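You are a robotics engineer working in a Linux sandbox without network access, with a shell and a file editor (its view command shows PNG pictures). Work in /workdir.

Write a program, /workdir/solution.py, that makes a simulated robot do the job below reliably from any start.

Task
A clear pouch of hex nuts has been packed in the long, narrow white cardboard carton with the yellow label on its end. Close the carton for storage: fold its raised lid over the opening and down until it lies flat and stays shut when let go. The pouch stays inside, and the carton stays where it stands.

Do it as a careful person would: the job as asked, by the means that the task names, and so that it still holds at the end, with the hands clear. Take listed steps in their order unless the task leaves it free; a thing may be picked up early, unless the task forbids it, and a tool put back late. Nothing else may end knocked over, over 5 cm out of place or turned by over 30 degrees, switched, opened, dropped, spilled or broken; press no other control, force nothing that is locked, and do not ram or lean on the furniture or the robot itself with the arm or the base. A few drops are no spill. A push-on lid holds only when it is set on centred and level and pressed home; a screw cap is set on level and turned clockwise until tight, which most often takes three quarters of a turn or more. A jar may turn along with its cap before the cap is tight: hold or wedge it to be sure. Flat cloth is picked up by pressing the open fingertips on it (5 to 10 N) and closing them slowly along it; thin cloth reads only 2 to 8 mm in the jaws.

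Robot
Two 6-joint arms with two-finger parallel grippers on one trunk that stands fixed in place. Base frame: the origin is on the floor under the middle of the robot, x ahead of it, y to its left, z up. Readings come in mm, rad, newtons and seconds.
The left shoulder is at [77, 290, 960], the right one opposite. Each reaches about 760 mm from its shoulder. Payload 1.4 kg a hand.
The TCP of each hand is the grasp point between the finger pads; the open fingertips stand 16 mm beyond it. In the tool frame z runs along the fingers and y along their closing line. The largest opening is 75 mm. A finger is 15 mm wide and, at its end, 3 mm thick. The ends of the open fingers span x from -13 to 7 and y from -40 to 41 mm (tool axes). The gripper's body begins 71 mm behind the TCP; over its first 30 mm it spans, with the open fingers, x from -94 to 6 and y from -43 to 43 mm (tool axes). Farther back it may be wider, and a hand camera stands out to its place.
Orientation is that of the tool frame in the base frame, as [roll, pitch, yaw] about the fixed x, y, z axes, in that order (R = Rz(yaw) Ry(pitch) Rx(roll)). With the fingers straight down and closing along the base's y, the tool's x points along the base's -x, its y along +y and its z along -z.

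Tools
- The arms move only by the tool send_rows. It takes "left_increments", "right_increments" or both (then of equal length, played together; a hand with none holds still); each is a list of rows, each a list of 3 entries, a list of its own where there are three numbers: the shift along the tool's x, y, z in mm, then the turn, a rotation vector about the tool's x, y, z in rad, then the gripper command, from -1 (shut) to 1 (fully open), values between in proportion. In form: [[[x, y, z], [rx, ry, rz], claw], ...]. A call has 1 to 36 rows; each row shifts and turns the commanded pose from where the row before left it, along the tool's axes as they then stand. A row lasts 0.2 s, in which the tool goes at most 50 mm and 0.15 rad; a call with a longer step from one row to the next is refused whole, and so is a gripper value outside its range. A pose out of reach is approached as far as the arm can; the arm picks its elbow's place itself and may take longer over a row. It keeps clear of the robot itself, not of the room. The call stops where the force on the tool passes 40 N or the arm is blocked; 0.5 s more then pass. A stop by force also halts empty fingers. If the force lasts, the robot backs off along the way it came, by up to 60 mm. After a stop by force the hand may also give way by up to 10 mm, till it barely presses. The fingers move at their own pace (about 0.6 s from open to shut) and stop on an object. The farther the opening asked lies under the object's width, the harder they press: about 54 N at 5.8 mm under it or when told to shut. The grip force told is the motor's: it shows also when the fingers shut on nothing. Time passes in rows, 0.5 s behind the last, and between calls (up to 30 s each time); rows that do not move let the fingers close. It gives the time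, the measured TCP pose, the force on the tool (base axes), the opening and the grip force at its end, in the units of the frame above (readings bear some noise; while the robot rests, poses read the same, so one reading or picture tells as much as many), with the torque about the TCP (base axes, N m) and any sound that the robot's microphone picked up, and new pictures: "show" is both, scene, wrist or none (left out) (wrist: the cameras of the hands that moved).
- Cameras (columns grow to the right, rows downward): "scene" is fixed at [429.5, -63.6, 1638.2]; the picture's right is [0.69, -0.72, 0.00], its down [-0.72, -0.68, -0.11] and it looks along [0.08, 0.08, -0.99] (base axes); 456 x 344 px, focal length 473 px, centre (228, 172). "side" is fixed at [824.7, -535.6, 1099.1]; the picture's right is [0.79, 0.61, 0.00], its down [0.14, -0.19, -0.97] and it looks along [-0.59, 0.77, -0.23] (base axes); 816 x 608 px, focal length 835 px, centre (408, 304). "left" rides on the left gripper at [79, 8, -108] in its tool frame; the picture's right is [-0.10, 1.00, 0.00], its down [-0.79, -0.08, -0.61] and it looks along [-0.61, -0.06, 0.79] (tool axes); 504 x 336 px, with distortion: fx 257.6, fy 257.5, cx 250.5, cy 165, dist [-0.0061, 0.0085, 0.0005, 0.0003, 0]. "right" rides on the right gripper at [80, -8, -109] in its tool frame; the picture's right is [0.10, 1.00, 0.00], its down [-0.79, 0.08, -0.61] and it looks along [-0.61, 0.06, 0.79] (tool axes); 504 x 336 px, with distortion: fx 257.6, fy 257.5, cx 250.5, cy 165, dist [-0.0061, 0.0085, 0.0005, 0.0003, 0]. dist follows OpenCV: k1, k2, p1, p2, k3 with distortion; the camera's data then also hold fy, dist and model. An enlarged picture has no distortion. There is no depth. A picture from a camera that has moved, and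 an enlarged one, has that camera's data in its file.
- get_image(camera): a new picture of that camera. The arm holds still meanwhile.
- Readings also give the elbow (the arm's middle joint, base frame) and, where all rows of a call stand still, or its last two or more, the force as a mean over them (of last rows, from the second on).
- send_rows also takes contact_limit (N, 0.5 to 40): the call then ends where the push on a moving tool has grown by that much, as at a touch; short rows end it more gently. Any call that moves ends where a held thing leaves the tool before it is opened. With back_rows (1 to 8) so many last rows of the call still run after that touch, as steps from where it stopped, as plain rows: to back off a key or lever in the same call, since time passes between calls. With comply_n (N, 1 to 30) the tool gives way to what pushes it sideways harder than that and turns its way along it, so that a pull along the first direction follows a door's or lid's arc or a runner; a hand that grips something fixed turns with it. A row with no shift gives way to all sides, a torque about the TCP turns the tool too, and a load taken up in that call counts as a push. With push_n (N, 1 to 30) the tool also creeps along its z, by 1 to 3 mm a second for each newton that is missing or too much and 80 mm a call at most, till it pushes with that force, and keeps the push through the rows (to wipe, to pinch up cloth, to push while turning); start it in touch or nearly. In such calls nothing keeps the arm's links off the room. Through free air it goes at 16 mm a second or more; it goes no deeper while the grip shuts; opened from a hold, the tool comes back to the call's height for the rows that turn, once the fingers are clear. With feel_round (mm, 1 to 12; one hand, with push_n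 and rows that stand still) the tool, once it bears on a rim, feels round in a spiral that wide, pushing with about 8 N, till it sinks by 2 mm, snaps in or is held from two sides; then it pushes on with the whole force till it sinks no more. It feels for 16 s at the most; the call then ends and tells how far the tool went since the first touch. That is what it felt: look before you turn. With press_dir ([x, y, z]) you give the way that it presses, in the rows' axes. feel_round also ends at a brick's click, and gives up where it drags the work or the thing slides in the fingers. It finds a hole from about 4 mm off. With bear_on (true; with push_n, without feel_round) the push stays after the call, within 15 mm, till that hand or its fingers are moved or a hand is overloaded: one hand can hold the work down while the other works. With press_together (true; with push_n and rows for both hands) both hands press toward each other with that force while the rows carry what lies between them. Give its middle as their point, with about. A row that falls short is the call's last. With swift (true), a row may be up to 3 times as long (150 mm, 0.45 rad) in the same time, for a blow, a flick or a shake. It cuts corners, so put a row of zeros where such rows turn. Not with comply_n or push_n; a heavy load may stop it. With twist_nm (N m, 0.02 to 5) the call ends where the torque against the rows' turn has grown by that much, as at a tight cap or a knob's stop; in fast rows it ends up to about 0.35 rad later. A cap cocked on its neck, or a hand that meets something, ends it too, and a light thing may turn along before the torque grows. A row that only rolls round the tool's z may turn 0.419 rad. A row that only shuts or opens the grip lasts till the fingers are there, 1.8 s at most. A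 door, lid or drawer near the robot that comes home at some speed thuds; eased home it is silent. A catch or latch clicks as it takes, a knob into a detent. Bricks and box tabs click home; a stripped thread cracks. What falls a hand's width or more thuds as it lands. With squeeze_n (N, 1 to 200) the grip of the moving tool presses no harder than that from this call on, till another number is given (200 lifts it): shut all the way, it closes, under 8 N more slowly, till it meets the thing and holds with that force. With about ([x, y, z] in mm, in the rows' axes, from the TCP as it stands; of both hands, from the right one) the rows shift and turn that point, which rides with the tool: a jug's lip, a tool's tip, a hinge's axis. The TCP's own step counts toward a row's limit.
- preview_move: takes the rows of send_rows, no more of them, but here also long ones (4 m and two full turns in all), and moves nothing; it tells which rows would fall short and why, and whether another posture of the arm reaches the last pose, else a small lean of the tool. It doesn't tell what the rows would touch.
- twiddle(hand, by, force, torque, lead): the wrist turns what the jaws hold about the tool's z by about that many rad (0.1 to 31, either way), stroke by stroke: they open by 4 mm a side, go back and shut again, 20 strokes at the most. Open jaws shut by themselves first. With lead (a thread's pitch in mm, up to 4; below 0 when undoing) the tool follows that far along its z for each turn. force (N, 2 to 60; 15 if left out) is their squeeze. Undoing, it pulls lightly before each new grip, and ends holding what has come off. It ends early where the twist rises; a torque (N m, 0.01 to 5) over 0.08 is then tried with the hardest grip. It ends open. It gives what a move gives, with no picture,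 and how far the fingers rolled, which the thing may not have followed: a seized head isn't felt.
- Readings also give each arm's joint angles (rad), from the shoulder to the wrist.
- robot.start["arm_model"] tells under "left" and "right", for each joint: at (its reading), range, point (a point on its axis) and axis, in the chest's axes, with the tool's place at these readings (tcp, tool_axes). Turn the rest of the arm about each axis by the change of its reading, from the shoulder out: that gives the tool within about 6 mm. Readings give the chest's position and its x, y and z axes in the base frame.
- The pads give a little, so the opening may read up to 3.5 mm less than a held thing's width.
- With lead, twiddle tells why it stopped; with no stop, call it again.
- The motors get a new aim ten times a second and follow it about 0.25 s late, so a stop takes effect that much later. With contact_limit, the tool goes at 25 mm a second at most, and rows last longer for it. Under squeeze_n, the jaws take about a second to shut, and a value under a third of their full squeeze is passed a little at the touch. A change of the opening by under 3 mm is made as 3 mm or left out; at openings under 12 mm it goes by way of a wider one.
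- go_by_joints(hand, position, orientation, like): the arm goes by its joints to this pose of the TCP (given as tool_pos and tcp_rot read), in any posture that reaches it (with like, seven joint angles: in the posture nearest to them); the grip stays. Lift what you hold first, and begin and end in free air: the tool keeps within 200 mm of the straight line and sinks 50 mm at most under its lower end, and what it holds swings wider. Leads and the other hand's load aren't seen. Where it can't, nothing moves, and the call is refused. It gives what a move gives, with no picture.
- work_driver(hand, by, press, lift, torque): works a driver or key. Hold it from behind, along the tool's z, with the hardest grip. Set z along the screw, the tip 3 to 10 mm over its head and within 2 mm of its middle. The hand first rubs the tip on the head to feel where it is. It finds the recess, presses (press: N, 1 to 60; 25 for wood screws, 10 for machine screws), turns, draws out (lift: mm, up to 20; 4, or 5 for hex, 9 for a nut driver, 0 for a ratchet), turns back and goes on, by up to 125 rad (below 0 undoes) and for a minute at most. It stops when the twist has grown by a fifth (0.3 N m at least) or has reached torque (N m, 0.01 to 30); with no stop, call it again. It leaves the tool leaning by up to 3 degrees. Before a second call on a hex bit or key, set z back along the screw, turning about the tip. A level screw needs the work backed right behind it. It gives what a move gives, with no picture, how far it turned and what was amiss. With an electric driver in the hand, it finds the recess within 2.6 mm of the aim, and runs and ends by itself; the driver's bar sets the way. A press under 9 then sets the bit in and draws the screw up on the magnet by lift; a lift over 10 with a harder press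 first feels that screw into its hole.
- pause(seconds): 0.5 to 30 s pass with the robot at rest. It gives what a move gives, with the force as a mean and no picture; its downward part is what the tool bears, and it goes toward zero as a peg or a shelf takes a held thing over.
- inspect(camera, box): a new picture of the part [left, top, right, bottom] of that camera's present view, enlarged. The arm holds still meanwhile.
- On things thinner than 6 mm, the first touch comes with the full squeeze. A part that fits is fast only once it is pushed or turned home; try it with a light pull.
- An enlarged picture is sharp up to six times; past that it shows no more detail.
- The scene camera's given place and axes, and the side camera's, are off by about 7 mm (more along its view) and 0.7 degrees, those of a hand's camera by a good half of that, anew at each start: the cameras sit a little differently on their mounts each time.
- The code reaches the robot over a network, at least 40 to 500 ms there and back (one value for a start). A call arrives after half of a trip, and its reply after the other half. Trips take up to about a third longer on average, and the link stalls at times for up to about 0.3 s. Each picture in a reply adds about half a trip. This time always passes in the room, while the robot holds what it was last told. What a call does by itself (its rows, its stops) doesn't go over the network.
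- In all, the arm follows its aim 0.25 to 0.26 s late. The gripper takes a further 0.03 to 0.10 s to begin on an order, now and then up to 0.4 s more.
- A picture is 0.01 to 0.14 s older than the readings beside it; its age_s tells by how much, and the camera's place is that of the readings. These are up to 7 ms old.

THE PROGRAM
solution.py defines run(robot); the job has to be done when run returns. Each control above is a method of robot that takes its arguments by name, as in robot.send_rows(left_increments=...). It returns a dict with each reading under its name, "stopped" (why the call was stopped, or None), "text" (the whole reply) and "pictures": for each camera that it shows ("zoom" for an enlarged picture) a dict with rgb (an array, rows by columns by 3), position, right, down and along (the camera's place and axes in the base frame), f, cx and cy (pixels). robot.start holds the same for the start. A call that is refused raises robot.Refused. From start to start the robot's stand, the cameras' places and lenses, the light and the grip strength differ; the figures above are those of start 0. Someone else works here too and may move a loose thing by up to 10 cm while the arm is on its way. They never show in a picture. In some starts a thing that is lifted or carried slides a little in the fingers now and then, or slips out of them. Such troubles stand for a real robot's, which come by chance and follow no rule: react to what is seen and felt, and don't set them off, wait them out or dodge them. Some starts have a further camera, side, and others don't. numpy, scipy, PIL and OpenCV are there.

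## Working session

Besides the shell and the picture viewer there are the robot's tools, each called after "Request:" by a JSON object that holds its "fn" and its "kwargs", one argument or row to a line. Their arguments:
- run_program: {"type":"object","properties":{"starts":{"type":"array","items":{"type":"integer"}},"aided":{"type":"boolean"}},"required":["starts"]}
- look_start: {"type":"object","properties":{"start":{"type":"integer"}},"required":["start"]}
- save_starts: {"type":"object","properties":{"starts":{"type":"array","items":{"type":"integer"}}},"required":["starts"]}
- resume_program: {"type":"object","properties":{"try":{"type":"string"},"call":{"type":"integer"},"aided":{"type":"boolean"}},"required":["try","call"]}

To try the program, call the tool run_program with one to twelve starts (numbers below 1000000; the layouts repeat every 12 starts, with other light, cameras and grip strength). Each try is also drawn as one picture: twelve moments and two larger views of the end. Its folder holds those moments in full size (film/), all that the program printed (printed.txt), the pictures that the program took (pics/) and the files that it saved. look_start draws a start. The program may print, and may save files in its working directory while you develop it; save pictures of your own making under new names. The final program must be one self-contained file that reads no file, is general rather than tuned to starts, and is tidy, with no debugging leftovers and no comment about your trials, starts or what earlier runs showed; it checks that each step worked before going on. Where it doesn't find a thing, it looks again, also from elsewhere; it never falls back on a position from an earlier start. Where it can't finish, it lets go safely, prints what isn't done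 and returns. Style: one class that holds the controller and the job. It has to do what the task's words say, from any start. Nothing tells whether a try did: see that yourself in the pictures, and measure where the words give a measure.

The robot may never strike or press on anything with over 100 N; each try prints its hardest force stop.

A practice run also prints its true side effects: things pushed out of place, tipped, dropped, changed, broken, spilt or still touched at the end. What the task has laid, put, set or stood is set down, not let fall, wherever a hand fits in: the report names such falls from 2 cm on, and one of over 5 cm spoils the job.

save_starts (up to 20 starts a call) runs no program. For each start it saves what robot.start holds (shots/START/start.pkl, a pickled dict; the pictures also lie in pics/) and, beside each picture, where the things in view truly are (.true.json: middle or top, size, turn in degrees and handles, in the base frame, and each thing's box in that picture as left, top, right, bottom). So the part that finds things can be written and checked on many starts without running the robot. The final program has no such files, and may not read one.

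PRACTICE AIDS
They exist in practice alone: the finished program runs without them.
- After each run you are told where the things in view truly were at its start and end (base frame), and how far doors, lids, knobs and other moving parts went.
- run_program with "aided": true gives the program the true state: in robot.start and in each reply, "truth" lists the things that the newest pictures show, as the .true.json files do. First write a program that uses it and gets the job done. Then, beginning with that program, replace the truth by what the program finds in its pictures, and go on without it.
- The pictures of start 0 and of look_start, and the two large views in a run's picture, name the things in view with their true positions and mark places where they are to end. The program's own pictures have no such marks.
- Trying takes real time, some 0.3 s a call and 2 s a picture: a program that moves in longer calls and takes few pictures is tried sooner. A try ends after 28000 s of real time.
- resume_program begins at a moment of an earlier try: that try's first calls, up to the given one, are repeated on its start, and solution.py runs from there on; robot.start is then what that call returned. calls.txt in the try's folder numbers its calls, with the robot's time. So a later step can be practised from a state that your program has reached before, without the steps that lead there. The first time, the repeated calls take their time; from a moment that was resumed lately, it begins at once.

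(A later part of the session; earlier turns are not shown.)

Request:
{"fn": "run_program", "kwargs": {
  "starts": [31001,42017,53226,64339,75440,86553,97664,208775,319886,420997,531108,642220]
}}

```text
start 31001: the program ran to its end; ended at 103 s after 46 calls; force stops 0; side effects: none; picture: runs/020_start31001/film.png
truly, at the start (base frame, mm): carton lid middle [591.0, 45.0, 844.0], turned to 110.0 degrees (shut 0.0, open 240.0); red marked die middle [491.0, -187.0, 757.0], turned -90.0 degrees; green tie wire middle [505.0, 121.0, 758.0]; orange marked die middle [491.0, -223.0, 757.0], turned -90.0 degrees; gun lever middle [504.0, 173.0, 753.0], turned to -0.0 degrees (shut 0.0, open 20.0); outer fold of the carton lid middle [589.0, 51.0, 891.0], turned to 0.7 degrees (shut -58.0, open 150.0); crimp tool handle middle [539.0, -167.0, 759.0], turned to -0.0 degrees (shut 0.0, open 13.0); wire hook middle [529.0, 213.0, 751.0], turned -56.0 degrees; termination gun middle [522.0, 177.0, 753.0], turned -90.0 degrees; yellow marked die middle [490.0, -298.0, 757.0], turned -90.0 degrees; red jumper wire middle [531.0, -39.0, 745.0]; crimp tool case middle [527.0, -256.0, 755.0], turned -90.0 degrees; crimp gauge middle [566.0, -190.0, 753.0], turned -84.0 degrees; locator die middle [482.0, -337.0, 757.0], turned -90.0 degrees; clamp screw middle [547.0, 301.0, 756.0], turned to -0.0 degrees (shut 0.0, open 360.0); phone carton middle [593.0, -21.0, 775.0], turned -90.0 degrees
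truly, at the end (base frame, mm): carton lid middle [592.0, -10.0, 808.0], turned to 0.1 degrees (shut 0.0, open 240.0); locator die middle [482.0, -337.0, 757.0], turned -90.0 degrees; yellow marked die middle [490.0, -298.0, 757.0], turned -90.0 degrees; orange marked die middle [491.0, -223.0, 757.0], turned -90.0 degrees; spare screw packet middle [517.0, -372.0, 757.0], turned -90.0 degrees; small hex key middle [493.0, -402.0, 752.0], turned -90.0 degrees; red marked die middle [491.0, -187.0, 757.0], turned -90.0 degrees; crimp tool case middle [527.0, -256.0, 755.0], turned -90.0 degrees; gun lever middle [504.0, 173.0, 753.0], turned to -0.0 degrees (shut 0.0, open 20.0); clamp screw middle [547.0, 301.0, 756.0], turned to -0.0 degrees (shut 0.0, open 360.0); wire hook middle [529.0, 213.0, 751.0], turned -56.0 degrees; crimp ram middle [555.0, -355.0, 758.0], slid to -0.0 (shut 0.0, open 4.0); green tie wire middle [505.0, 121.0, 758.0]; crimp tool handle middle [539.0, -167.0, 759.0], turned to -0.0 degrees (shut 0.0, open 13.0); crimp tool middle [572.0, -255.0, 759.0], turned -90.0 degrees; termination gun middle [522.0, 177.0, 753.0], turned -90.0 degrees
truly, parts that move: carton lid turns from 0 (shut) to 240 (open) degrees: 110 at the start, 0.1 to 110 on the way, 0.1 at the end; gun lever turns from 0 (shut) to 20 (open) degrees: -0 at the start, -0 to -0 on the way, -0 at the end; outer fold of the carton lid turns from -58 (shut) to 150 (open) degrees: 0.7 at the start, -58.5 to 0.7 on the way, -58.5 at the end; crimp tool handle turns from 0 (shut) to 13 (open) degrees: -0 at the start, -0 to -0 on the way, -0 at the end; clamp screw turns from 0 (shut) to 360 (open) degrees: -0 at the start, -0 to -0 on the way, -0 at the end; crimp ram slides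 from 0 (shut) to 4 (open) mm: -0 at the start, -0 to -0 on the way, -0 at the end; gun lever turns from 0 (shut) to 20 (open) degrees: -0 at the start, -0 to -0 on the way, -0 at the end; gun lever turns from 0 (shut) to 20 (open) degrees: -0 at the start, -0 to -0 on the way, -0 at the end
The carton is shut.

start 42017: the program ran to its end; ended at 112 s after 50 calls; force stops 0; side effects: none; picture: runs/020_start42017/film.png
truly, at the start (base frame, mm): carton lid middle [591.0, 45.0, 844.0], turned to 110.0 degrees (shut 0.0, open 240.0); red marked die middle [491.0, -187.0, 757.0], turned -90.0 degrees; green tie wire middle [505.0, 121.0, 758.0]; outer fold of the carton lid middle [589.0, 51.0, 891.0], turned to 0.7 degrees (shut -58.0, open 150.0); gun lever middle [504.0, 173.0, 753.0], turned to -0.0 degrees (shut 0.0, open 20.0); orange marked die middle [491.0, -223.0, 757.0], turned -90.0 degrees; crimp tool handle middle [539.0, -167.0, 759.0], turned to -0.0 degrees (shut 0.0, open 13.0); termination gun middle [522.0, 177.0, 753.0], turned -90.0 degrees; wire hook middle [529.0, 213.0, 751.0], turned -56.0 degrees; red jumper wire middle [531.0, -39.0, 745.0]; yellow marked die middle [490.0, -298.0, 757.0], turned -90.0 degrees; crimp tool case middle [527.0, -256.0, 755.0], turned -90.0 degrees; crimp gauge middle [566.0, -190.0, 753.0], turned -84.0 degrees; locator die middle [482.0, -337.0, 757.0], turned -90.0 degrees; phone carton middle [593.0, -21.0, 775.0], turned -90.0 degrees; clamp screw middle [547.0, 301.0, 756.0], turned to -0.0 degrees (shut 0.0, open 360.0)
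truly, at the end (base frame, mm): carton lid middle [591.0, -9.0, 808.0], turned to 0.1 degrees (shut 0.0, open 240.0); locator die middle [482.0, -337.0, 757.0], turned -90.0 degrees; yellow marked die middle [490.0, -298.0, 757.0], turned -90.0 degrees; orange marked die middle [491.0, -223.0, 757.0], turned -90.0 degrees; red marked die middle [491.0, -187.0, 757.0], turned -90.0 degrees; spare screw packet middle [517.0, -372.0, 757.0], turned -90.0 degrees; small hex key middle [493.0, -402.0, 752.0], turned -90.0 degrees; crimp tool case middle [527.0, -256.0, 755.0], turned -90.0 degrees; gun lever middle [504.0, 173.0, 753.0], turned to -0.0 degrees (shut 0.0, open 20.0); clamp screw middle [547.0, 301.0, 756.0], turned to -0.0 degrees (shut 0.0, open 360.0); wire hook middle [529.0, 213.0, 751.0], turned -56.0 degrees; crimp ram middle [555.0, -355.0, 758.0], slid to -0.0 (shut 0.0, open 4.0); green tie wire middle [505.0, 121.0, 758.0]; crimp tool handle middle [539.0, -167.0, 759.0], turned to -0.0 degrees (shut 0.0, open 13.0); crimp tool middle [572.0, -255.0, 759.0], turned -90.0 degrees; termination gun middle [522.0, 177.0, 753.0], turned -90.0 degrees
truly, parts that move: carton lid turns from 0 (shut) to 240 (open) degrees: 110 at the start, 0.1 to 110 on the way, 0.1 at the end; outer fold of the carton lid turns from -58 (shut) to 150 (open) degrees: 0.7 at the start, -58.5 to 0.7 on the way, -58.5 at the end; gun lever turns from 0 (shut) to 20 (open) degrees: -0 at the start, -0 to -0 on the way, -0 at the end; crimp tool handle turns from 0 (shut) to 13 (open) degrees: -0 at the start, -0 to -0 on the way, -0 at the end; clamp screw turns from 0 (shut) to 360 (open) degrees: -0 at the start, -0 to -0 on the way, -0 at the end; crimp ram slides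 from 0 (shut) to 4 (open) mm: -0 at the start, -0 to -0 on the way, -0 at the end; gun lever turns from 0 (shut) to 20 (open) degrees: -0 at the start, -0 to -0 on the way, -0 at the end; gun lever turns from 0 (shut) to 20 (open) degrees: -0 at the start, -0 to -0 on the way, -0 at the end
The carton is shut.

start 53226: the program ran to its end; ended at 101 s after 39 calls; force stops 0; side effects: none; picture: runs/020_start53226/film.png
truly, at the start (base frame, mm): carton lid middle [591.0, -5.0, 844.0], turned to 110.0 degrees (shut 0.0, open 240.0); red marked die middle [491.0, -237.0, 757.0], turned -90.0 degrees; outer fold of the carton lid middle [589.0, 1.0, 891.0], turned to 0.7 degrees (shut -58.0, open 150.0); gun lever middle [504.0, 123.0, 753.0], turned to -0.0 degrees (shut 0.0, open 20.0); green tie wire middle [505.0, 71.0, 758.0]; orange marked die middle [491.0, -273.0, 757.0], turned -90.0 degrees; red jumper wire middle [531.0, -89.0, 745.0]; crimp tool handle middle [539.0, -217.0, 759.0], turned to -0.0 degrees (shut 0.0, open 13.0); wire hook middle [529.0, 163.0, 751.0], turned -56.0 degrees; termination gun middle [522.0, 127.0, 753.0], turned -90.0 degrees; phone carton middle [593.0, -71.0, 775.0], turned -90.0 degrees; crimp gauge middle [566.0, -240.0, 753.0], turned -84.0 degrees; yellow marked die middle [490.0, -348.0, 757.0], turned -90.0 degrees; crimp tool case middle [527.0, -306.0, 755.0], turned -90.0 degrees; clamp screw middle [547.0, 251.0, 756.0], turned to -0.0 degrees (shut 0.0, open 360.0); locator die middle [482.0, -387.0, 757.0], turned -90.0 degrees
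truly, at the end (base frame, mm): carton lid middle [592.0, -60.0, 808.0], turned to 0.1 degrees (shut 0.0, open 240.0); yellow marked die middle [490.0, -348.0, 757.0], turned -90.0 degrees; orange marked die middle [491.0, -273.0, 757.0], turned -90.0 degrees; locator die middle [482.0, -387.0, 757.0], turned -90.0 degrees; red marked die middle [491.0, -237.0, 757.0], turned -90.0 degrees; crimp tool case middle [527.0, -306.0, 755.0], turned -90.0 degrees; spare screw packet middle [517.0, -422.0, 757.0], turned -90.0 degrees; small hex key middle [493.0, -452.0, 752.0], turned -90.0 degrees; clamp screw middle [547.0, 251.0, 756.0], turned to -0.0 degrees (shut 0.0, open 360.0); crimp tool handle middle [539.0, -217.0, 759.0], turned to -0.0 degrees (shut 0.0, open 13.0); crimp ram middle [555.0, -405.0, 758.0], slid to -0.0 (shut 0.0, open 4.0); wire hook middle [529.0, 163.0, 751.0], turned -56.0 degrees; crimp tool middle [572.0, -305.0, 759.0], turned -90.0 degrees; crimp gauge middle [566.0, -240.0, 753.0], turned -84.0 degrees; gun lever middle [504.0, 123.0, 753.0], turned to -0.0 degrees (shut 0.0, open 20.0); green tie wire middle [505.0, 71.0, 758.0]
truly, parts that move: carton lid turns from 0 (shut) to 240 (open) degrees: 110 at the start, 0.1 to 110 on the way, 0.1 at the end; outer fold of the carton lid turns from -58 (shut) to 150 (open) degrees: 0.7 at the start, -58.5 to 0.7 on the way, -58.5 at the end; gun lever turns from 0 (shut) to 20 (open) degrees: -0 at the start, -0 to -0 on the way, -0 at the end; crimp tool handle turns from 0 (shut) to 13 (open) degrees: -0 at the start, -0 to -0 on the way, -0 at the end; clamp screw turns from 0 (shut) to 360 (open) degrees: -0 at the start, -0 to -0 on the way, -0 at the end; crimp ram slides from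 0 (shut) to 4 (open) mm: -0 at the start, -0 to -0 on the way, -0 at the end; gun lever turns from 0 (shut) to 20 (open) degrees: -0 at the start, -0 to -0 on the way, -0 at the end; gun lever turns from 0 (shut) to 20 (open) degrees: -0 at the start, -0 to -0 on the way, -0 at the end
The carton is shut.

start 64339: the program ran to its end; ended at 107 s after 50 calls; force stops 0; side effects: none; picture: runs/020_start64339/film.png
truly, at the start (base frame, mm): carton lid middle [641.0, 95.0, 844.0], turned to 110.0 degrees (shut 0.0, open 240.0); green tie wire middle [555.0, 171.0, 758.0]; gun lever middle [554.0, 223.0, 753.0], turned to -0.0 degrees (shut 0.0, open 20.0); outer fold of the carton lid middle [639.0, 101.0, 891.0], turned to 0.7 degrees (shut -58.0, open 150.0); red marked die middle [541.0, -137.0, 757.0], turned -90.0 degrees; orange marked die middle [541.0, -173.0, 757.0], turned -90.0 degrees; wire hook middle [579.0, 263.0, 751.0], turned -56.0 degrees; termination gun middle [572.0, 227.0, 753.0], turned -90.0 degrees; red jumper wire middle [581.0, 11.0, 745.0]; yellow marked die middle [540.0, -248.0, 757.0], turned -90.0 degrees; crimp tool handle middle [589.0, -117.0, 759.0], turned to -0.0 degrees (shut 0.0, open 13.0); crimp tool case middle [577.0, -205.0, 755.0], turned -90.0 degrees; locator die middle [532.0, -287.0, 757.0], turned -90.0 degrees; clamp screw middle [597.0, 351.0, 756.0], turned to -0.0 degrees (shut 0.0, open 360.0); phone carton middle [643.0, 29.0, 775.0], turned -90.0 degrees; crimp gauge middle [616.0, -140.0, 753.0], turned -84.0 degrees
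truly, at the end (base frame, mm): carton lid middle [642.0, 41.0, 808.0], turned to 0.1 degrees (shut 0.0, open 240.0); locator die middle [532.0, -287.0, 757.0], turned -90.0 degrees; yellow marked die middle [540.0, -248.0, 757.0], turned -90.0 degrees; small hex key middle [543.0, -352.0, 752.0], turned -90.0 degrees; spare screw packet middle [567.0, -322.0, 757.0], turned -90.0 degrees; orange marked die middle [541.0, -173.0, 757.0], turned -90.0 degrees; gun lever middle [554.0, 223.0, 753.0], turned to -0.0 degrees (shut 0.0, open 20.0); wire hook middle [579.0, 263.0, 751.0], turned -56.0 degrees; green tie wire middle [555.0, 171.0, 758.0]; red marked die middle [541.0, -137.0, 757.0], turned -90.0 degrees; crimp tool case middle [577.0, -206.0, 755.0], turned -90.0 degrees; clamp screw middle [597.0, 351.0, 756.0], turned to -0.0 degrees (shut 0.0, open 360.0); crimp ram middle [605.0, -304.0, 758.0], slid to -0.0 (shut 0.0, open 4.0); termination gun middle [572.0, 227.0, 753.0], turned -90.0 degrees; crimp tool middle [622.0, -205.0, 759.0], turned -90.0 degrees; crimp tool handle middle [589.0, -117.0, 759.0], turned to -0.0 degrees (shut 0.0, open 13.0)
truly, parts that move: carton lid turns from 0 (shut) to 240 (open) degrees: 110 at the start, 0.1 to 110 on the way, 0.1 at the end; gun lever turns from 0 (shut) to 20 (open) degrees: -0 at the start, -0 to -0 on the way, -0 at the end; outer fold of the carton lid turns from -58 (shut) to 150 (open) degrees: 0.7 at the start, -58.5 to 0.7 on the way, -58.5 at the end; crimp tool handle turns from 0 (shut) to 13 (open) degrees: -0 at the start, -0 to -0 on the way, -0 at the end; clamp screw turns from 0 (shut) to 360 (open) degrees: -0 at the start, -0 to -0 on the way, -0 at the end; crimp ram slides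 from 0 (shut) to 4 (open) mm: -0 at the start, -0 to -0 on the way, -0 at the end; gun lever turns from 0 (shut) to 20 (open) degrees: -0 at the start, -0 to -0 on the way, -0 at the end; gun lever turns from 0 (shut) to 20 (open) degrees: -0 at the start, -0 to -0 on the way, -0 at the end
The carton is shut.

start 75440: the program ran to its end; ended at 99 s after 40 calls; force stops 0; side effects: none; picture: runs/020_start75440/film.png
truly, at the start (base frame, mm): carton lid middle [591.0, 45.0, 844.0], turned to 110.0 degrees (shut 0.0, open 240.0); green tie wire middle [505.0, 121.0, 758.0]; outer fold of the carton lid middle [589.0, 51.0, 891.0], turned to 0.7 degrees (shut -58.0, open 150.0); gun lever middle [504.0, 173.0, 753.0], turned to -0.0 degrees (shut 0.0, open 20.0); termination gun middle [522.0, 177.0, 753.0], turned -90.0 degrees; wire hook middle [529.0, 213.0, 751.0], turned -56.0 degrees; red marked die middle [491.0, -187.0, 757.0], turned -90.0 degrees; orange marked die middle [491.0, -223.0, 757.0], turned -90.0 degrees; yellow marked die middle [490.0, -298.0, 757.0], turned -90.0 degrees; red jumper wire middle [531.0, -39.0, 745.0]; crimp tool handle middle [539.0, -167.0, 759.0], turned to -0.0 degrees (shut 0.0, open 13.0); crimp tool case middle [527.0, -256.0, 755.0], turned -90.0 degrees; locator die middle [482.0, -337.0, 757.0], turned -90.0 degrees; clamp screw middle [547.0, 301.0, 756.0], turned to -0.0 degrees (shut 0.0, open 360.0); phone carton middle [593.0, -21.0, 775.0], turned -90.0 degrees; crimp gauge middle [566.0, -190.0, 753.0], turned -84.0 degrees
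truly, at the end (base frame, mm): carton lid middle [591.0, -6.0, 808.0], turned to 0.1 degrees (shut 0.0, open 240.0); locator die middle [482.0, -337.0, 757.0], turned -90.0 degrees; yellow marked die middle [490.0, -298.0, 757.0], turned -90.0 degrees; orange marked die middle [491.0, -223.0, 757.0], turned -90.0 degrees; small hex key middle [493.0, -402.0, 752.0], turned -90.0 degrees; spare screw packet middle [517.0, -372.0, 757.0], turned -90.0 degrees; red marked die middle [491.0, -187.0, 757.0], turned -90.0 degrees; crimp tool case middle [527.0, -256.0, 755.0], turned -90.0 degrees; clamp screw middle [547.0, 301.0, 756.0], turned to -0.0 degrees (shut 0.0, open 360.0); gun lever middle [504.0, 173.0, 753.0], turned to -0.0 degrees (shut 0.0, open 20.0); wire hook middle [529.0, 213.0, 751.0], turned -56.0 degrees; crimp ram middle [555.0, -355.0, 758.0], slid to -0.0 (shut 0.0, open 4.0); crimp tool middle [572.0, -255.0, 759.0], turned -90.0 degrees; crimp tool handle middle [539.0, -167.0, 759.0], turned to -0.0 degrees (shut 0.0, open 13.0); green tie wire middle [505.0, 121.0, 758.0]; termination gun middle [522.0, 177.0, 753.0], turned -90.0 degrees
truly, parts that move: carton lid turns from 0 (shut) to 240 (open) degrees: 110 at the start, 0.1 to 110 on the way, 0.1 at the end; outer fold of the carton lid turns from -58 (shut) to 150 (open) degrees: 0.7 at the start, -58.5 to 0.7 on the way, -58.5 at the end; gun lever turns from 0 (shut) to 20 (open) degrees: -0 at the start, -0 to -0 on the way, -0 at the end; crimp tool handle turns from 0 (shut) to 13 (open) degrees: -0 at the start, -0 to -0 on the way, -0 at the end; clamp screw turns from 0 (shut) to 360 (open) degrees: -0 at the start, -0 to -0 on the way, -0 at the end; crimp ram slides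 from 0 (shut) to 4 (open) mm: -0 at the start, -0 to -0 on the way, -0 at the end; gun lever turns from 0 (shut) to 20 (open) degrees: -0 at the start, -0 to -0 on the way, -0 at the end; gun lever turns from 0 (shut) to 20 (open) degrees: -0 at the start, -0 to -0 on the way, -0 at the end
The carton is shut.

start 86553: the program ran to its end; ended at 108 s after 47 calls; force stops 0; side effects: none; picture: runs/020_start86553/film.png
truly, at the start (base frame, mm): carton lid middle [591.0, -5.0, 844.0], turned to 110.0 degrees (shut 0.0, open 240.0); green tie wire middle [505.0, 71.0, 758.0]; gun lever middle [504.0, 123.0, 753.0], turned to -0.0 degrees (shut 0.0, open 20.0); outer fold of the carton lid middle [589.0, 1.0, 891.0], turned to 0.7 degrees (shut -58.0, open 150.0); wire hook middle [529.0, 163.0, 751.0], turned -56.0 degrees; termination gun middle [522.0, 127.0, 753.0], turned -90.0 degrees; red marked die middle [491.0, -237.0, 757.0], turned -90.0 degrees; orange marked die middle [491.0, -273.0, 757.0], turned -90.0 degrees; crimp tool handle middle [539.0, -217.0, 759.0], turned to -0.0 degrees (shut 0.0, open 13.0); clamp screw middle [547.0, 251.0, 756.0], turned to -0.0 degrees (shut 0.0, open 360.0); red jumper wire middle [531.0, -89.0, 745.0]; yellow marked die middle [490.0, -348.0, 757.0], turned -90.0 degrees; crimp tool case middle [527.0, -306.0, 755.0], turned -90.0 degrees; crimp gauge middle [566.0, -240.0, 753.0], turned -84.0 degrees; locator die middle [482.0, -387.0, 757.0], turned -90.0 degrees; phone carton middle [593.0, -71.0, 775.0], turned -90.0 degrees
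truly, at the end (base frame, mm): carton lid middle [590.0, -58.0, 808.0], turned to 0.1 degrees (shut 0.0, open 240.0); yellow marked die middle [490.0, -348.0, 757.0], turned -90.0 degrees; orange marked die middle [491.0, -273.0, 757.0], turned -90.0 degrees; locator die middle [482.0, -387.0, 757.0], turned -90.0 degrees; red marked die middle [491.0, -237.0, 757.0], turned -90.0 degrees; crimp tool case middle [527.0, -306.0, 755.0], turned -90.0 degrees; spare screw packet middle [517.0, -422.0, 757.0], turned -90.0 degrees; small hex key middle [493.0, -452.0, 752.0], turned -90.0 degrees; crimp tool handle middle [539.0, -217.0, 759.0], turned to -0.0 degrees (shut 0.0, open 13.0); clamp screw middle [547.0, 251.0, 756.0], turned to -0.0 degrees (shut 0.0, open 360.0); crimp ram middle [555.0, -405.0, 758.0], slid to -0.0 (shut 0.0, open 4.0); wire hook middle [529.0, 163.0, 751.0], turned -56.0 degrees; crimp tool middle [572.0, -305.0, 759.0], turned -90.0 degrees; crimp gauge middle [566.0, -240.0, 753.0], turned -84.0 degrees; gun lever middle [504.0, 123.0, 753.0], turned to -0.0 degrees (shut 0.0, open 20.0); green tie wire middle [505.0, 71.0, 758.0]
truly, parts that move: carton lid turns from 0 (shut) to 240 (open) degrees: 110 at the start, 0.1 to 110 on the way, 0.1 at the end; gun lever turns from 0 (shut) to 20 (open) degrees: -0 at the start, -0 to -0 on the way, -0 at the end; outer fold of the carton lid turns from -58 (shut) to 150 (open) degrees: 0.7 at the start, -58.5 to 0.7 on the way, -58.5 at the end; crimp tool handle turns from 0 (shut) to 13 (open) degrees: -0 at the start, -0 to -0 on the way, -0 at the end; clamp screw turns from 0 (shut) to 360 (open) degrees: -0 at the start, -0 to -0 on the way, -0 at the end; crimp ram slides from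 0 (shut) to 4 (open) mm: -0 at the start, -0 to -0 on the way, -0 at the end; gun lever turns from 0 (shut) to 20 (open) degrees: -0 at the start, -0 to -0 on the way, -0 at the end; gun lever turns from 0 (shut) to 20 (open) degrees: -0 at the start, -0 to -0 on the way, -0 at the end
The carton is shut.

start 97664: the program ran to its end; ended at 93 s after 38 calls; force stops 0; side effects: none; picture: runs/020_start97664/film.png
truly, at the start (base frame, mm): carton lid middle [591.0, 45.0, 844.0], turned to 110.0 degrees (shut 0.0, open 240.0); red marked die middle [491.0, -187.0, 757.0], turned -90.0 degrees; orange marked die middle [491.0, -223.0, 757.0], turned -90.0 degrees; green tie wire middle [505.0, 121.0, 758.0]; gun lever middle [504.0, 173.0, 753.0], turned to -0.0 degrees (shut 0.0, open 20.0); crimp tool handle middle [539.0, -167.0, 759.0], turned to -0.0 degrees (shut 0.0, open 13.0); outer fold of the carton lid middle [589.0, 51.0, 891.0], turned to 0.7 degrees (shut -58.0, open 150.0); red jumper wire middle [531.0, -39.0, 745.0]; wire hook middle [529.0, 213.0, 751.0], turned -56.0 degrees; termination gun middle [522.0, 177.0, 753.0], turned -90.0 degrees; yellow marked die middle [490.0, -298.0, 757.0], turned -90.0 degrees; crimp tool case middle [527.0, -256.0, 755.0], turned -90.0 degrees; crimp gauge middle [566.0, -190.0, 753.0], turned -84.0 degrees; locator die middle [482.0, -337.0, 757.0], turned -90.0 degrees; phone carton middle [593.0, -21.0, 775.0], turned -90.0 degrees; clamp screw middle [547.0, 301.0, 756.0], turned to -0.0 degrees (shut 0.0, open 360.0)
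truly, at the end (base frame, mm): carton lid middle [591.0, -8.0, 808.0], turned to 0.1 degrees (shut 0.0, open 240.0); locator die middle [482.0, -337.0, 757.0], turned -90.0 degrees; yellow marked die middle [490.0, -298.0, 757.0], turned -90.0 degrees; orange marked die middle [491.0, -223.0, 757.0], turned -90.0 degrees; small hex key middle [493.0, -402.0, 752.0], turned -90.0 degrees; spare screw packet middle [517.0, -372.0, 757.0], turned -90.0 degrees; red marked die middle [491.0, -187.0, 757.0], turned -90.0 degrees; crimp tool case middle [527.0, -256.0, 755.0], turned -90.0 degrees; clamp screw middle [547.0, 301.0, 756.0], turned to -0.0 degrees (shut 0.0, open 360.0); gun lever middle [504.0, 173.0, 753.0], turned to -0.0 degrees (shut 0.0, open 20.0); wire hook middle [529.0, 213.0, 751.0], turned -56.0 degrees; crimp ram middle [555.0, -355.0, 758.0], slid to -0.0 (shut 0.0, open 4.0); green tie wire middle [505.0, 121.0, 758.0]; crimp tool middle [572.0, -255.0, 759.0], turned -90.0 degrees; crimp tool handle middle [539.0, -167.0, 759.0], turned to -0.0 degrees (shut 0.0, open 13.0); termination gun middle [522.0, 177.0, 753.0], turned -90.0 degrees
truly, parts that move: carton lid turns from 0 (shut) to 240 (open) degrees: 110 at the start, 0.1 to 110 on the way, 0.1 at the end; gun lever turns from 0 (shut) to 20 (open) degrees: -0 at the start, -0 to -0 on the way, -0 at the end; crimp tool handle turns from 0 (shut) to 13 (open) degrees: -0 at the start, -0 to -0 on the way, -0 at the end; outer fold of the carton lid turns from -58 (shut) to 150 (open) degrees: 0.7 at the start, -58.5 to 0.7 on the way, -58.5 at the end; clamp screw turns from 0 (shut) to 360 (open) degrees: -0 at the start, -0 to -0 on the way, -0 at the end; crimp ram slides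 from 0 (shut) to 4 (open) mm: -0 at the start, -0 to -0 on the way, -0 at the end; gun lever turns from 0 (shut) to 20 (open) degrees: -0 at the start, -0 to -0 on the way, -0 at the end; gun lever turns from 0 (shut) to 20 (open) degrees: -0 at the start, -0 to -0 on the way, -0 at the end
The carton is shut.

start 208775: the program ran to its end; ended at 109 s after 44 calls; force stops 0; side effects: none; picture: runs/020_start208775/film.png
truly, at the start (base frame, mm): carton lid middle [591.0, 45.0, 844.0], turned to 110.0 degrees (shut 0.0, open 240.0); green tie wire middle [505.0, 121.0, 758.0]; outer fold of the carton lid middle [589.0, 51.0, 891.0], turned to 0.7 degrees (shut -58.0, open 150.0); gun lever middle [504.0, 173.0, 753.0], turned to -0.0 degrees (shut 0.0, open 20.0); wire hook middle [529.0, 213.0, 751.0], turned -56.0 degrees; termination gun middle [522.0, 177.0, 753.0], turned -90.0 degrees; red marked die middle [491.0, -187.0, 757.0], turned -90.0 degrees; orange marked die middle [491.0, -223.0, 757.0], turned -90.0 degrees; crimp tool handle middle [539.0, -167.0, 759.0], turned to -0.0 degrees (shut 0.0, open 13.0); yellow marked die middle [490.0, -298.0, 757.0], turned -90.0 degrees; red jumper wire middle [531.0, -39.0, 745.0]; crimp tool case middle [527.0, -255.0, 755.0], turned -90.0 degrees; clamp screw middle [547.0, 301.0, 756.0], turned to -0.0 degrees (shut 0.0, open 360.0); locator die middle [482.0, -337.0, 757.0], turned -90.0 degrees; crimp gauge middle [566.0, -190.0, 753.0], turned -84.0 degrees; phone carton middle [593.0, -21.0, 775.0], turned -90.0 degrees
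truly, at the end (base frame, mm): carton lid middle [592.0, -9.0, 808.0], turned to 0.1 degrees (shut 0.0, open 240.0); locator die middle [482.0, -337.0, 757.0], turned -90.0 degrees; yellow marked die middle [490.0, -298.0, 757.0], turned -90.0 degrees; orange marked die middle [491.0, -223.0, 757.0], turned -90.0 degrees; spare screw packet middle [517.0, -372.0, 757.0], turned -90.0 degrees; small hex key middle [493.0, -402.0, 752.0], turned -90.0 degrees; red marked die middle [491.0, -187.0, 757.0], turned -90.0 degrees; crimp tool case middle [527.0, -256.0, 755.0], turned -90.0 degrees; clamp screw middle [547.0, 301.0, 756.0], turned to -0.0 degrees (shut 0.0, open 360.0); gun lever middle [504.0, 173.0, 753.0], turned to -0.0 degrees (shut 0.0, open 20.0); wire hook middle [529.0, 213.0, 751.0], turned -56.0 degrees; crimp ram middle [555.0, -354.0, 758.0], slid to -0.0 (shut 0.0, open 4.0); green tie wire middle [505.0, 121.0, 758.0]; crimp tool handle middle [539.0, -167.0, 759.0], turned to -0.0 degrees (shut 0.0, open 13.0); crimp tool middle [572.0, -255.0, 759.0], turned -90.0 degrees; termination gun middle [522.0, 177.0, 753.0], turned -90.0 degrees
truly, parts that move: carton lid turns from 0 (shut) to 240 (open) degrees: 110 at the start, 0.1 to 110 on the way, 0.1 at the end; outer fold of the carton lid turns from -58 (shut) to 150 (open) degrees: 0.7 at the start, -58.5 to 0.7 on the way, -58.5 at the end; gun lever turns from 0 (shut) to 20 (open) degrees: -0 at the start, -0 to -0 on the way, -0 at the end; crimp tool handle turns from 0 (shut) to 13 (open) degrees: -0 at the start, -0 to -0 on the way, -0 at the end; clamp screw turns from 0 (shut) to 360 (open) degrees: -0 at the start, -0 to -0 on the way, -0 at the end; clamp pad slides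 from 12 (shut) to -36 (open) mm: -0 at the start, -0 to -0 on the way, -0 at the end; crimp ram slides from 0 (shut) to 4 (open) mm: -0 at the start, -0 to -0 on the way, -0 at the end; gun lever turns from 0 (shut) to 20 (open) degrees: -0 at the start, -0 to -0 on the way, -0 at the end
The carton is shut.

start 319886: the program ran to its end; ended at 92 s after 36 calls; force stops 0; side effects: none; picture: runs/020_start319886/film.png
truly, at the start (base frame, mm): carton lid middle [591.0, 45.0, 844.0], turned to 110.0 degrees (shut 0.0, open 240.0); red marked die middle [491.0, -187.0, 757.0], turned -90.0 degrees; green tie wire middle [505.0, 121.0, 758.0]; outer fold of the carton lid middle [589.0, 51.0, 891.0], turned to 0.7 degrees (shut -58.0, open 150.0); gun lever middle [504.0, 173.0, 753.0], turned to -0.0 degrees (shut 0.0, open 20.0); orange marked die middle [491.0, -223.0, 757.0], turned -90.0 degrees; crimp tool handle middle [539.0, -167.0, 759.0], turned to -0.0 degrees (shut 0.0, open 13.0); wire hook middle [529.0, 213.0, 751.0], turned -56.0 degrees; termination gun middle [522.0, 177.0, 753.0], turned -90.0 degrees; yellow marked die middle [490.0, -298.0, 757.0], turned -90.0 degrees; red jumper wire middle [531.0, -39.0, 745.0]; crimp tool case middle [527.0, -256.0, 755.0], turned -90.0 degrees; crimp gauge middle [566.0, -190.0, 753.0], turned -84.0 degrees; locator die middle [482.0, -337.0, 757.0], turned -90.0 degrees; clamp screw middle [547.0, 301.0, 756.0], turned to -0.0 degrees (shut 0.0, open 360.0); phone carton middle [593.0, -21.0, 775.0], turned -90.0 degrees
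truly, at the end (base frame, mm): carton lid middle [591.0, -9.0, 808.0], turned to 0.1 degrees (shut 0.0, open 240.0); locator die middle [482.0, -337.0, 757.0], turned -90.0 degrees; yellow marked die middle [490.0, -298.0, 757.0], turned -90.0 degrees; orange marked die middle [491.0, -223.0, 757.0], turned -90.0 degrees; small hex key middle [493.0, -402.0, 752.0], turned -90.0 degrees; spare screw packet middle [517.0, -372.0, 757.0], turned -90.0 degrees; red marked die middle [491.0, -187.0, 757.0], turned -90.0 degrees; crimp tool case middle [527.0, -256.0, 755.0], turned -90.0 degrees; clamp screw middle [547.0, 301.0, 756.0], turned to -0.0 degrees (shut 0.0, open 360.0); gun lever middle [504.0, 173.0, 753.0], turned to -0.0 degrees (shut 0.0, open 20.0); wire hook middle [529.0, 213.0, 751.0], turned -56.0 degrees; crimp ram middle [555.0, -355.0, 758.0], slid to -0.0 (shut 0.0, open 4.0); green tie wire middle [505.0, 121.0, 758.0]; crimp tool handle middle [539.0, -167.0, 759.0], turned to -0.0 degrees (shut 0.0, open 13.0); crimp tool middle [572.0, -255.0, 759.0], turned -90.0 degrees; termination gun middle [522.0, 177.0, 753.0], turned -90.0 degrees
truly, parts that move: carton lid turns from 0 (shut) to 240 (open) degrees: 110 at the start, 0.1 to 110 on the way, 0.1 at the end; outer fold of the carton lid turns from -58 (shut) to 150 (open) degrees: 0.7 at the start, -58.5 to 0.7 on the way, -58.5 at the end; gun lever turns from 0 (shut) to 20 (open) degrees: -0 at the start, -0 to -0 on the way, -0 at the end; crimp tool handle turns from 0 (shut) to 13 (open) degrees: -0 at the start, -0 to -0 on the way, -0 at the end; clamp screw turns from 0 (shut) to 360 (open) degrees: -0 at the start, -0 to -0 on the way, -0 at the end; crimp ram slides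 from 0 (shut) to 4 (open) mm: -0 at the start, -0 to -0 on the way, -0 at the end; gun lever turns from 0 (shut) to 20 (open) degrees: -0 at the start, -0 to -0 on the way, -0 at the end; gun lever turns from 0 (shut) to 20 (open) degrees: -0 at the start, -0 to -0 on the way, -0 at the end
The carton is shut.

start 420997: the program ran to its end; ended at 106 s after 43 calls; force stops 0; side effects: none; picture: runs/020_start420997/film.png
truly, at the start (base frame, mm): carton lid middle [641.0, 95.0, 844.0], turned to 110.0 degrees (shut 0.0, open 240.0); green tie wire middle [555.0, 171.0, 758.0]; gun lever middle [554.0, 223.0, 753.0], turned to -0.0 degrees (shut 0.0, open 20.0); outer fold of the carton lid middle [639.0, 101.0, 891.0], turned to 0.7 degrees (shut -58.0, open 150.0); wire hook middle [579.0, 263.0, 751.0], turned -56.0 degrees; termination gun middle [572.0, 227.0, 753.0], turned -90.0 degrees; red marked die middle [541.0, -137.0, 757.0], turned -90.0 degrees; orange marked die middle [541.0, -173.0, 757.0], turned -90.0 degrees; yellow marked die middle [540.0, -248.0, 757.0], turned -90.0 degrees; red jumper wire middle [581.0, 11.0, 745.0]; crimp tool handle middle [589.0, -118.0, 759.0], turned to -0.0 degrees (shut 0.0, open 13.0); clamp screw middle [597.0, 351.0, 756.0], turned to -0.0 degrees (shut 0.0, open 360.0); locator die middle [532.0, -287.0, 757.0], turned -90.0 degrees; crimp tool case middle [577.0, -206.0, 755.0], turned -90.0 degrees; phone carton middle [643.0, 29.0, 775.0], turned -90.0 degrees; crimp gauge middle [616.0, -140.0, 753.0], turned -84.0 degrees
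truly, at the end (base frame, mm): carton lid middle [641.0, 41.0, 808.0], turned to 0.1 degrees (shut 0.0, open 240.0); locator die middle [532.0, -287.0, 757.0], turned -90.0 degrees; yellow marked die middle [540.0, -248.0, 757.0], turned -90.0 degrees; small hex key middle [543.0, -352.0, 752.0], turned -90.0 degrees; spare screw packet middle [567.0, -322.0, 757.0], turned -90.0 degrees; gun lever middle [554.0, 223.0, 753.0], turned to -0.0 degrees (shut 0.0, open 20.0); orange marked die middle [541.0, -173.0, 757.0], turned -90.0 degrees; wire hook middle [579.0, 263.0, 751.0], turned -56.0 degrees; green tie wire middle [555.0, 171.0, 758.0]; red marked die middle [541.0, -137.0, 757.0], turned -90.0 degrees; clamp screw middle [597.0, 351.0, 756.0], turned to -0.0 degrees (shut 0.0, open 360.0); crimp tool case middle [577.0, -206.0, 755.0], turned -90.0 degrees; crimp ram middle [605.0, -305.0, 758.0], slid to -0.0 (shut 0.0, open 4.0); termination gun middle [572.0, 227.0, 753.0], turned -90.0 degrees; crimp tool middle [622.0, -205.0, 759.0], turned -90.0 degrees; crimp tool handle middle [589.0, -118.0, 759.0], turned to -0.0 degrees (shut 0.0, open 13.0)
truly, parts that move: carton lid turns from 0 (shut) to 240 (open) degrees: 110 at the start, 0.1 to 110 on the way, 0.1 at the end; gun lever turns from 0 (shut) to 20 (open) degrees: -0 at the start, -0 to -0 on the way, -0 at the end; outer fold of the carton lid turns from -58 (shut) to 150 (open) degrees: 0.7 at the start, -58.5 to 0.7 on the way, -58.5 at the end; crimp tool handle turns from 0 (shut) to 13 (open) degrees: -0 at the start, -0 to -0 on the way, -0 at the end; clamp screw turns from 0 (shut) to 360 (open) degrees: -0 at the start, -0 to -0 on the way, -0 at the end; crimp ram slides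 from 0 (shut) to 4 (open) mm: -0 at the start, -0 to -0 on the way, -0 at the end; gun lever turns from 0 (shut) to 20 (open) degrees: -0 at the start, -0 to -0 on the way, -0 at the end; gun lever turns from 0 (shut) to 20 (open) degrees: -0 at the start, -0 to -0 on the way, -0 at the end
The carton is shut.

start 531108: the program ran to its end; ended at 99 s after 44 calls; force stops 0; side effects: none; picture: runs/020_start531108/film.png
truly, at the start (base frame, mm): carton lid middle [591.0, -5.0, 844.0], turned to 110.0 degrees (shut 0.0, open 240.0); gun lever middle [504.0, 123.0, 753.0], turned to -0.0 degrees (shut 0.0, open 20.0); green tie wire middle [505.0, 71.0, 758.0]; wire hook middle [529.0, 163.0, 751.0], turned -56.0 degrees; outer fold of the carton lid middle [589.0, 1.0, 891.0], turned to 0.7 degrees (shut -58.0, open 150.0); termination gun middle [522.0, 127.0, 753.0], turned -90.0 degrees; clamp screw middle [547.0, 251.0, 756.0], turned to -0.0 degrees (shut 0.0, open 360.0); red jumper wire middle [531.0, -89.0, 745.0]; red marked die middle [491.0, -237.0, 757.0], turned -90.0 degrees; bench clamp middle [619.0, 247.0, 757.0], turned -90.0 degrees; gun lever middle [643.0, 134.0, 753.0], turned to -0.0 degrees (shut 0.0, open 20.0); orange marked die middle [491.0, -273.0, 757.0], turned -90.0 degrees; clamp pad middle [621.0, 262.0, 756.0], slid to -0.0 (shut 12.0, open -36.0); phone carton middle [593.0, -71.0, 775.0], turned -90.0 degrees; crimp tool handle middle [539.0, -217.0, 759.0], turned to -0.0 degrees (shut 0.0, open 13.0); termination gun middle [662.0, 138.0, 753.0], turned -90.0 degrees
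truly, at the end (base frame, mm): carton lid middle [591.0, -59.0, 808.0], turned to 0.1 degrees (shut 0.0, open 240.0); yellow marked die middle [490.0, -348.0, 757.0], turned -90.0 degrees; orange marked die middle [491.0, -273.0, 757.0], turned -90.0 degrees; locator die middle [482.0, -387.0, 757.0], turned -90.0 degrees; red marked die middle [491.0, -237.0, 757.0], turned -90.0 degrees; crimp tool case middle [527.0, -306.0, 755.0], turned -90.0 degrees; spare screw packet middle [517.0, -422.0, 757.0], turned -90.0 degrees; clamp screw middle [547.0, 251.0, 756.0], turned to -0.0 degrees (shut 0.0, open 360.0); small hex key middle [493.0, -452.0, 752.0], turned -90.0 degrees; crimp tool handle middle [539.0, -217.0, 759.0], turned to -0.0 degrees (shut 0.0, open 13.0); wire hook middle [529.0, 163.0, 751.0], turned -56.0 degrees; gun lever middle [504.0, 123.0, 753.0], turned to -0.0 degrees (shut 0.0, open 20.0); crimp ram middle [555.0, -405.0, 758.0], slid to -0.0 (shut 0.0, open 4.0); crimp tool middle [572.0, -305.0, 759.0], turned -90.0 degrees; crimp gauge middle [566.0, -240.0, 753.0], turned -84.0 degrees; green tie wire middle [505.0, 71.0, 758.0]
truly, parts that move: carton lid turns from 0 (shut) to 240 (open) degrees: 110 at the start, 0.1 to 110 on the way, 0.1 at the end; gun lever turns from 0 (shut) to 20 (open) degrees: -0 at the start, -0 to -0 on the way, -0 at the end; outer fold of the carton lid turns from -58 (shut) to 150 (open) degrees: 0.7 at the start, -58.5 to 0.7 on the way, -58.5 at the end; clamp screw turns from 0 (shut) to 360 (open) degrees: -0 at the start, -0 to -0 on the way, -0 at the end; gun lever turns from 0 (shut) to 20 (open) degrees: -0 at the start, -0 to -0 on the way, -0 at the end; clamp pad slides from 12 (shut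) to -36 (open) mm: -0 at the start, -0 to -0 on the way, -0 at the end; crimp tool handle turns from 0 (shut) to 13 (open) degrees: -0 at the start, -0 to -0 on the way, -0 at the end; gun lever turns from 0 (shut) to 20 (open) degrees: -0 at the start, -0 to -0 on the way, -0 at the end
The carton is shut.

start 642220: the program ran to its end; ended at 105 s after 42 calls; force stops 0; side effects: none; picture: runs/020_start642220/film.png
truly, at the start (base frame, mm): carton lid middle [641.0, 95.0, 844.0], turned to 110.0 degrees (shut 0.0, open 240.0); green tie wire middle [555.0, 171.0, 758.0]; gun lever middle [554.0, 223.0, 753.0], turned to -0.0 degrees (shut 0.0, open 20.0); outer fold of the carton lid middle [639.0, 101.0, 891.0], turned to 0.7 degrees (shut -58.0, open 150.0); wire hook middle [579.0, 263.0, 751.0], turned -56.0 degrees; termination gun middle [572.0, 227.0, 753.0], turned -90.0 degrees; red marked die middle [541.0, -137.0, 757.0], turned -90.0 degrees; orange marked die middle [541.0, -173.0, 757.0], turned -90.0 degrees; red jumper wire middle [581.0, 11.0, 745.0]; yellow marked die middle [540.0, -248.0, 757.0], turned -90.0 degrees; crimp tool handle middle [589.0, -118.0, 759.0], turned to -0.0 degrees (shut 0.0, open 13.0); locator die middle [532.0, -287.0, 757.0], turned -90.0 degrees; clamp screw middle [597.0, 351.0, 756.0], turned to -0.0 degrees (shut 0.0, open 360.0); crimp tool case middle [577.0, -206.0, 755.0], turned -90.0 degrees; phone carton middle [643.0, 29.0, 775.0], turned -90.0 degrees
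truly, at the end (base frame, mm): carton lid middle [645.0, 40.0, 808.0], turned to 0.1 degrees (shut 0.0, open 240.0); locator die middle [532.0, -287.0, 757.0], turned -90.0 degrees; yellow marked die middle [540.0, -248.0, 757.0], turned -90.0 degrees; small hex key middle [543.0, -352.0, 752.0], turned -90.0 degrees; spare screw packet middle [567.0, -322.0, 757.0], turned -90.0 degrees; gun lever middle [554.0, 223.0, 753.0], turned to -0.0 degrees (shut 0.0, open 20.0); orange marked die middle [541.0, -173.0, 757.0], turned -90.0 degrees; wire hook middle [579.0, 263.0, 751.0], turned -56.0 degrees; green tie wire middle [555.0, 171.0, 758.0]; red marked die middle [541.0, -137.0, 757.0], turned -90.0 degrees; clamp screw middle [597.0, 351.0, 756.0], turned to -0.0 degrees (shut 0.0, open 360.0); crimp tool case middle [577.0, -206.0, 755.0], turned -90.0 degrees; crimp ram middle [605.0, -305.0, 758.0], slid to -0.0 (shut 0.0, open 4.0); termination gun middle [572.0, 227.0, 753.0], turned -90.0 degrees; crimp tool middle [622.0, -205.0, 759.0], turned -90.0 degrees; crimp tool handle middle [589.0, -118.0, 759.0], turned to -0.0 degrees (shut 0.0, open 13.0)
truly, parts that move: carton lid turns from 0 (shut) to 240 (open) degrees: 110 at the start, 0.1 to 110 on the way, 0.1 at the end; gun lever turns from 0 (shut) to 20 (open) degrees: -0 at the start, -0 to -0 on the way, -0 at the end; outer fold of the carton lid turns from -58 (shut) to 150 (open) degrees: 0.7 at the start, -58.5 to 0.7 on the way, -58.5 at the end; crimp tool handle turns from 0 (shut) to 13 (open) degrees: -0 at the start, -0 to -0 on the way, -0 at the end; clamp screw turns from 0 (shut) to 360 (open) degrees: -0 at the start, -0 to -0 on the way, -0 at the end; crimp ram slides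 from 0 (shut) to 4 (open) mm: -0 at the start, -0 to -0 on the way, -0 at the end; gun lever turns from 0 (shut) to 20 (open) degrees: -0 at the start, -0 to -0 on the way, -0 at the end; gun lever turns from 0 (shut) to 20 (open) degrees: -0 at the start, -0 to -0 on the way, -0 at the end
The carton is shut.
```

```bash
cd /workdir && ls runs/020_start642220/film runs/020_start642220/pics | head -50; python3 - <<'E'
import glob,cv2,numpy as np
ims=[]
for d in sorted(glob.glob('runs/020_*')):
    f=sorted(glob.glob(d+'/pics/*_left.png'))[-1]
    im=cv2.imread(f)[10:250,110:370].copy(); im=cv2.resize(im,None,fx=1.25,fy=1.25,interpolation=cv2.INTER_CUBIC)
    cv2.putText(im,d.split('start')[1],(5,18),0,0.6,(0,255,255),2); ims.append(im)
cv2.imwrite('tmp/ends.png',np.vstack([np.hstack(ims[i:i+4]) for i in (0,4,8)]))
E
cat runs/020_*/printed.txt | sort | uniq -c; cmp main.py solution.py && echo same
```

```text
runs/020_start642220/film:
00_0s.png
01_11s.png
02_18s.png
03_29s.png
04_46s.png
05_51s.png
06_64s.png
07_70s.png
08_82s.png
09_94s.png
10_99s.png
11_105s.png

runs/020_start642220/pics:
000_left.json
000_left.png
000_right.json
000_right.png
000_scene.json
000_scene.png
000_side.json
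000_side.png
003_scene.json
003_scene.png
008_left.json
008_left.png
011_left.json
011_left.png
015_left.json
015_left.png
019_left.json
019_left.png
023_left.json
023_left.png
034_left.json
034_left.png
055_left.json
055_left.png
     12 The carton is shut.
same
```

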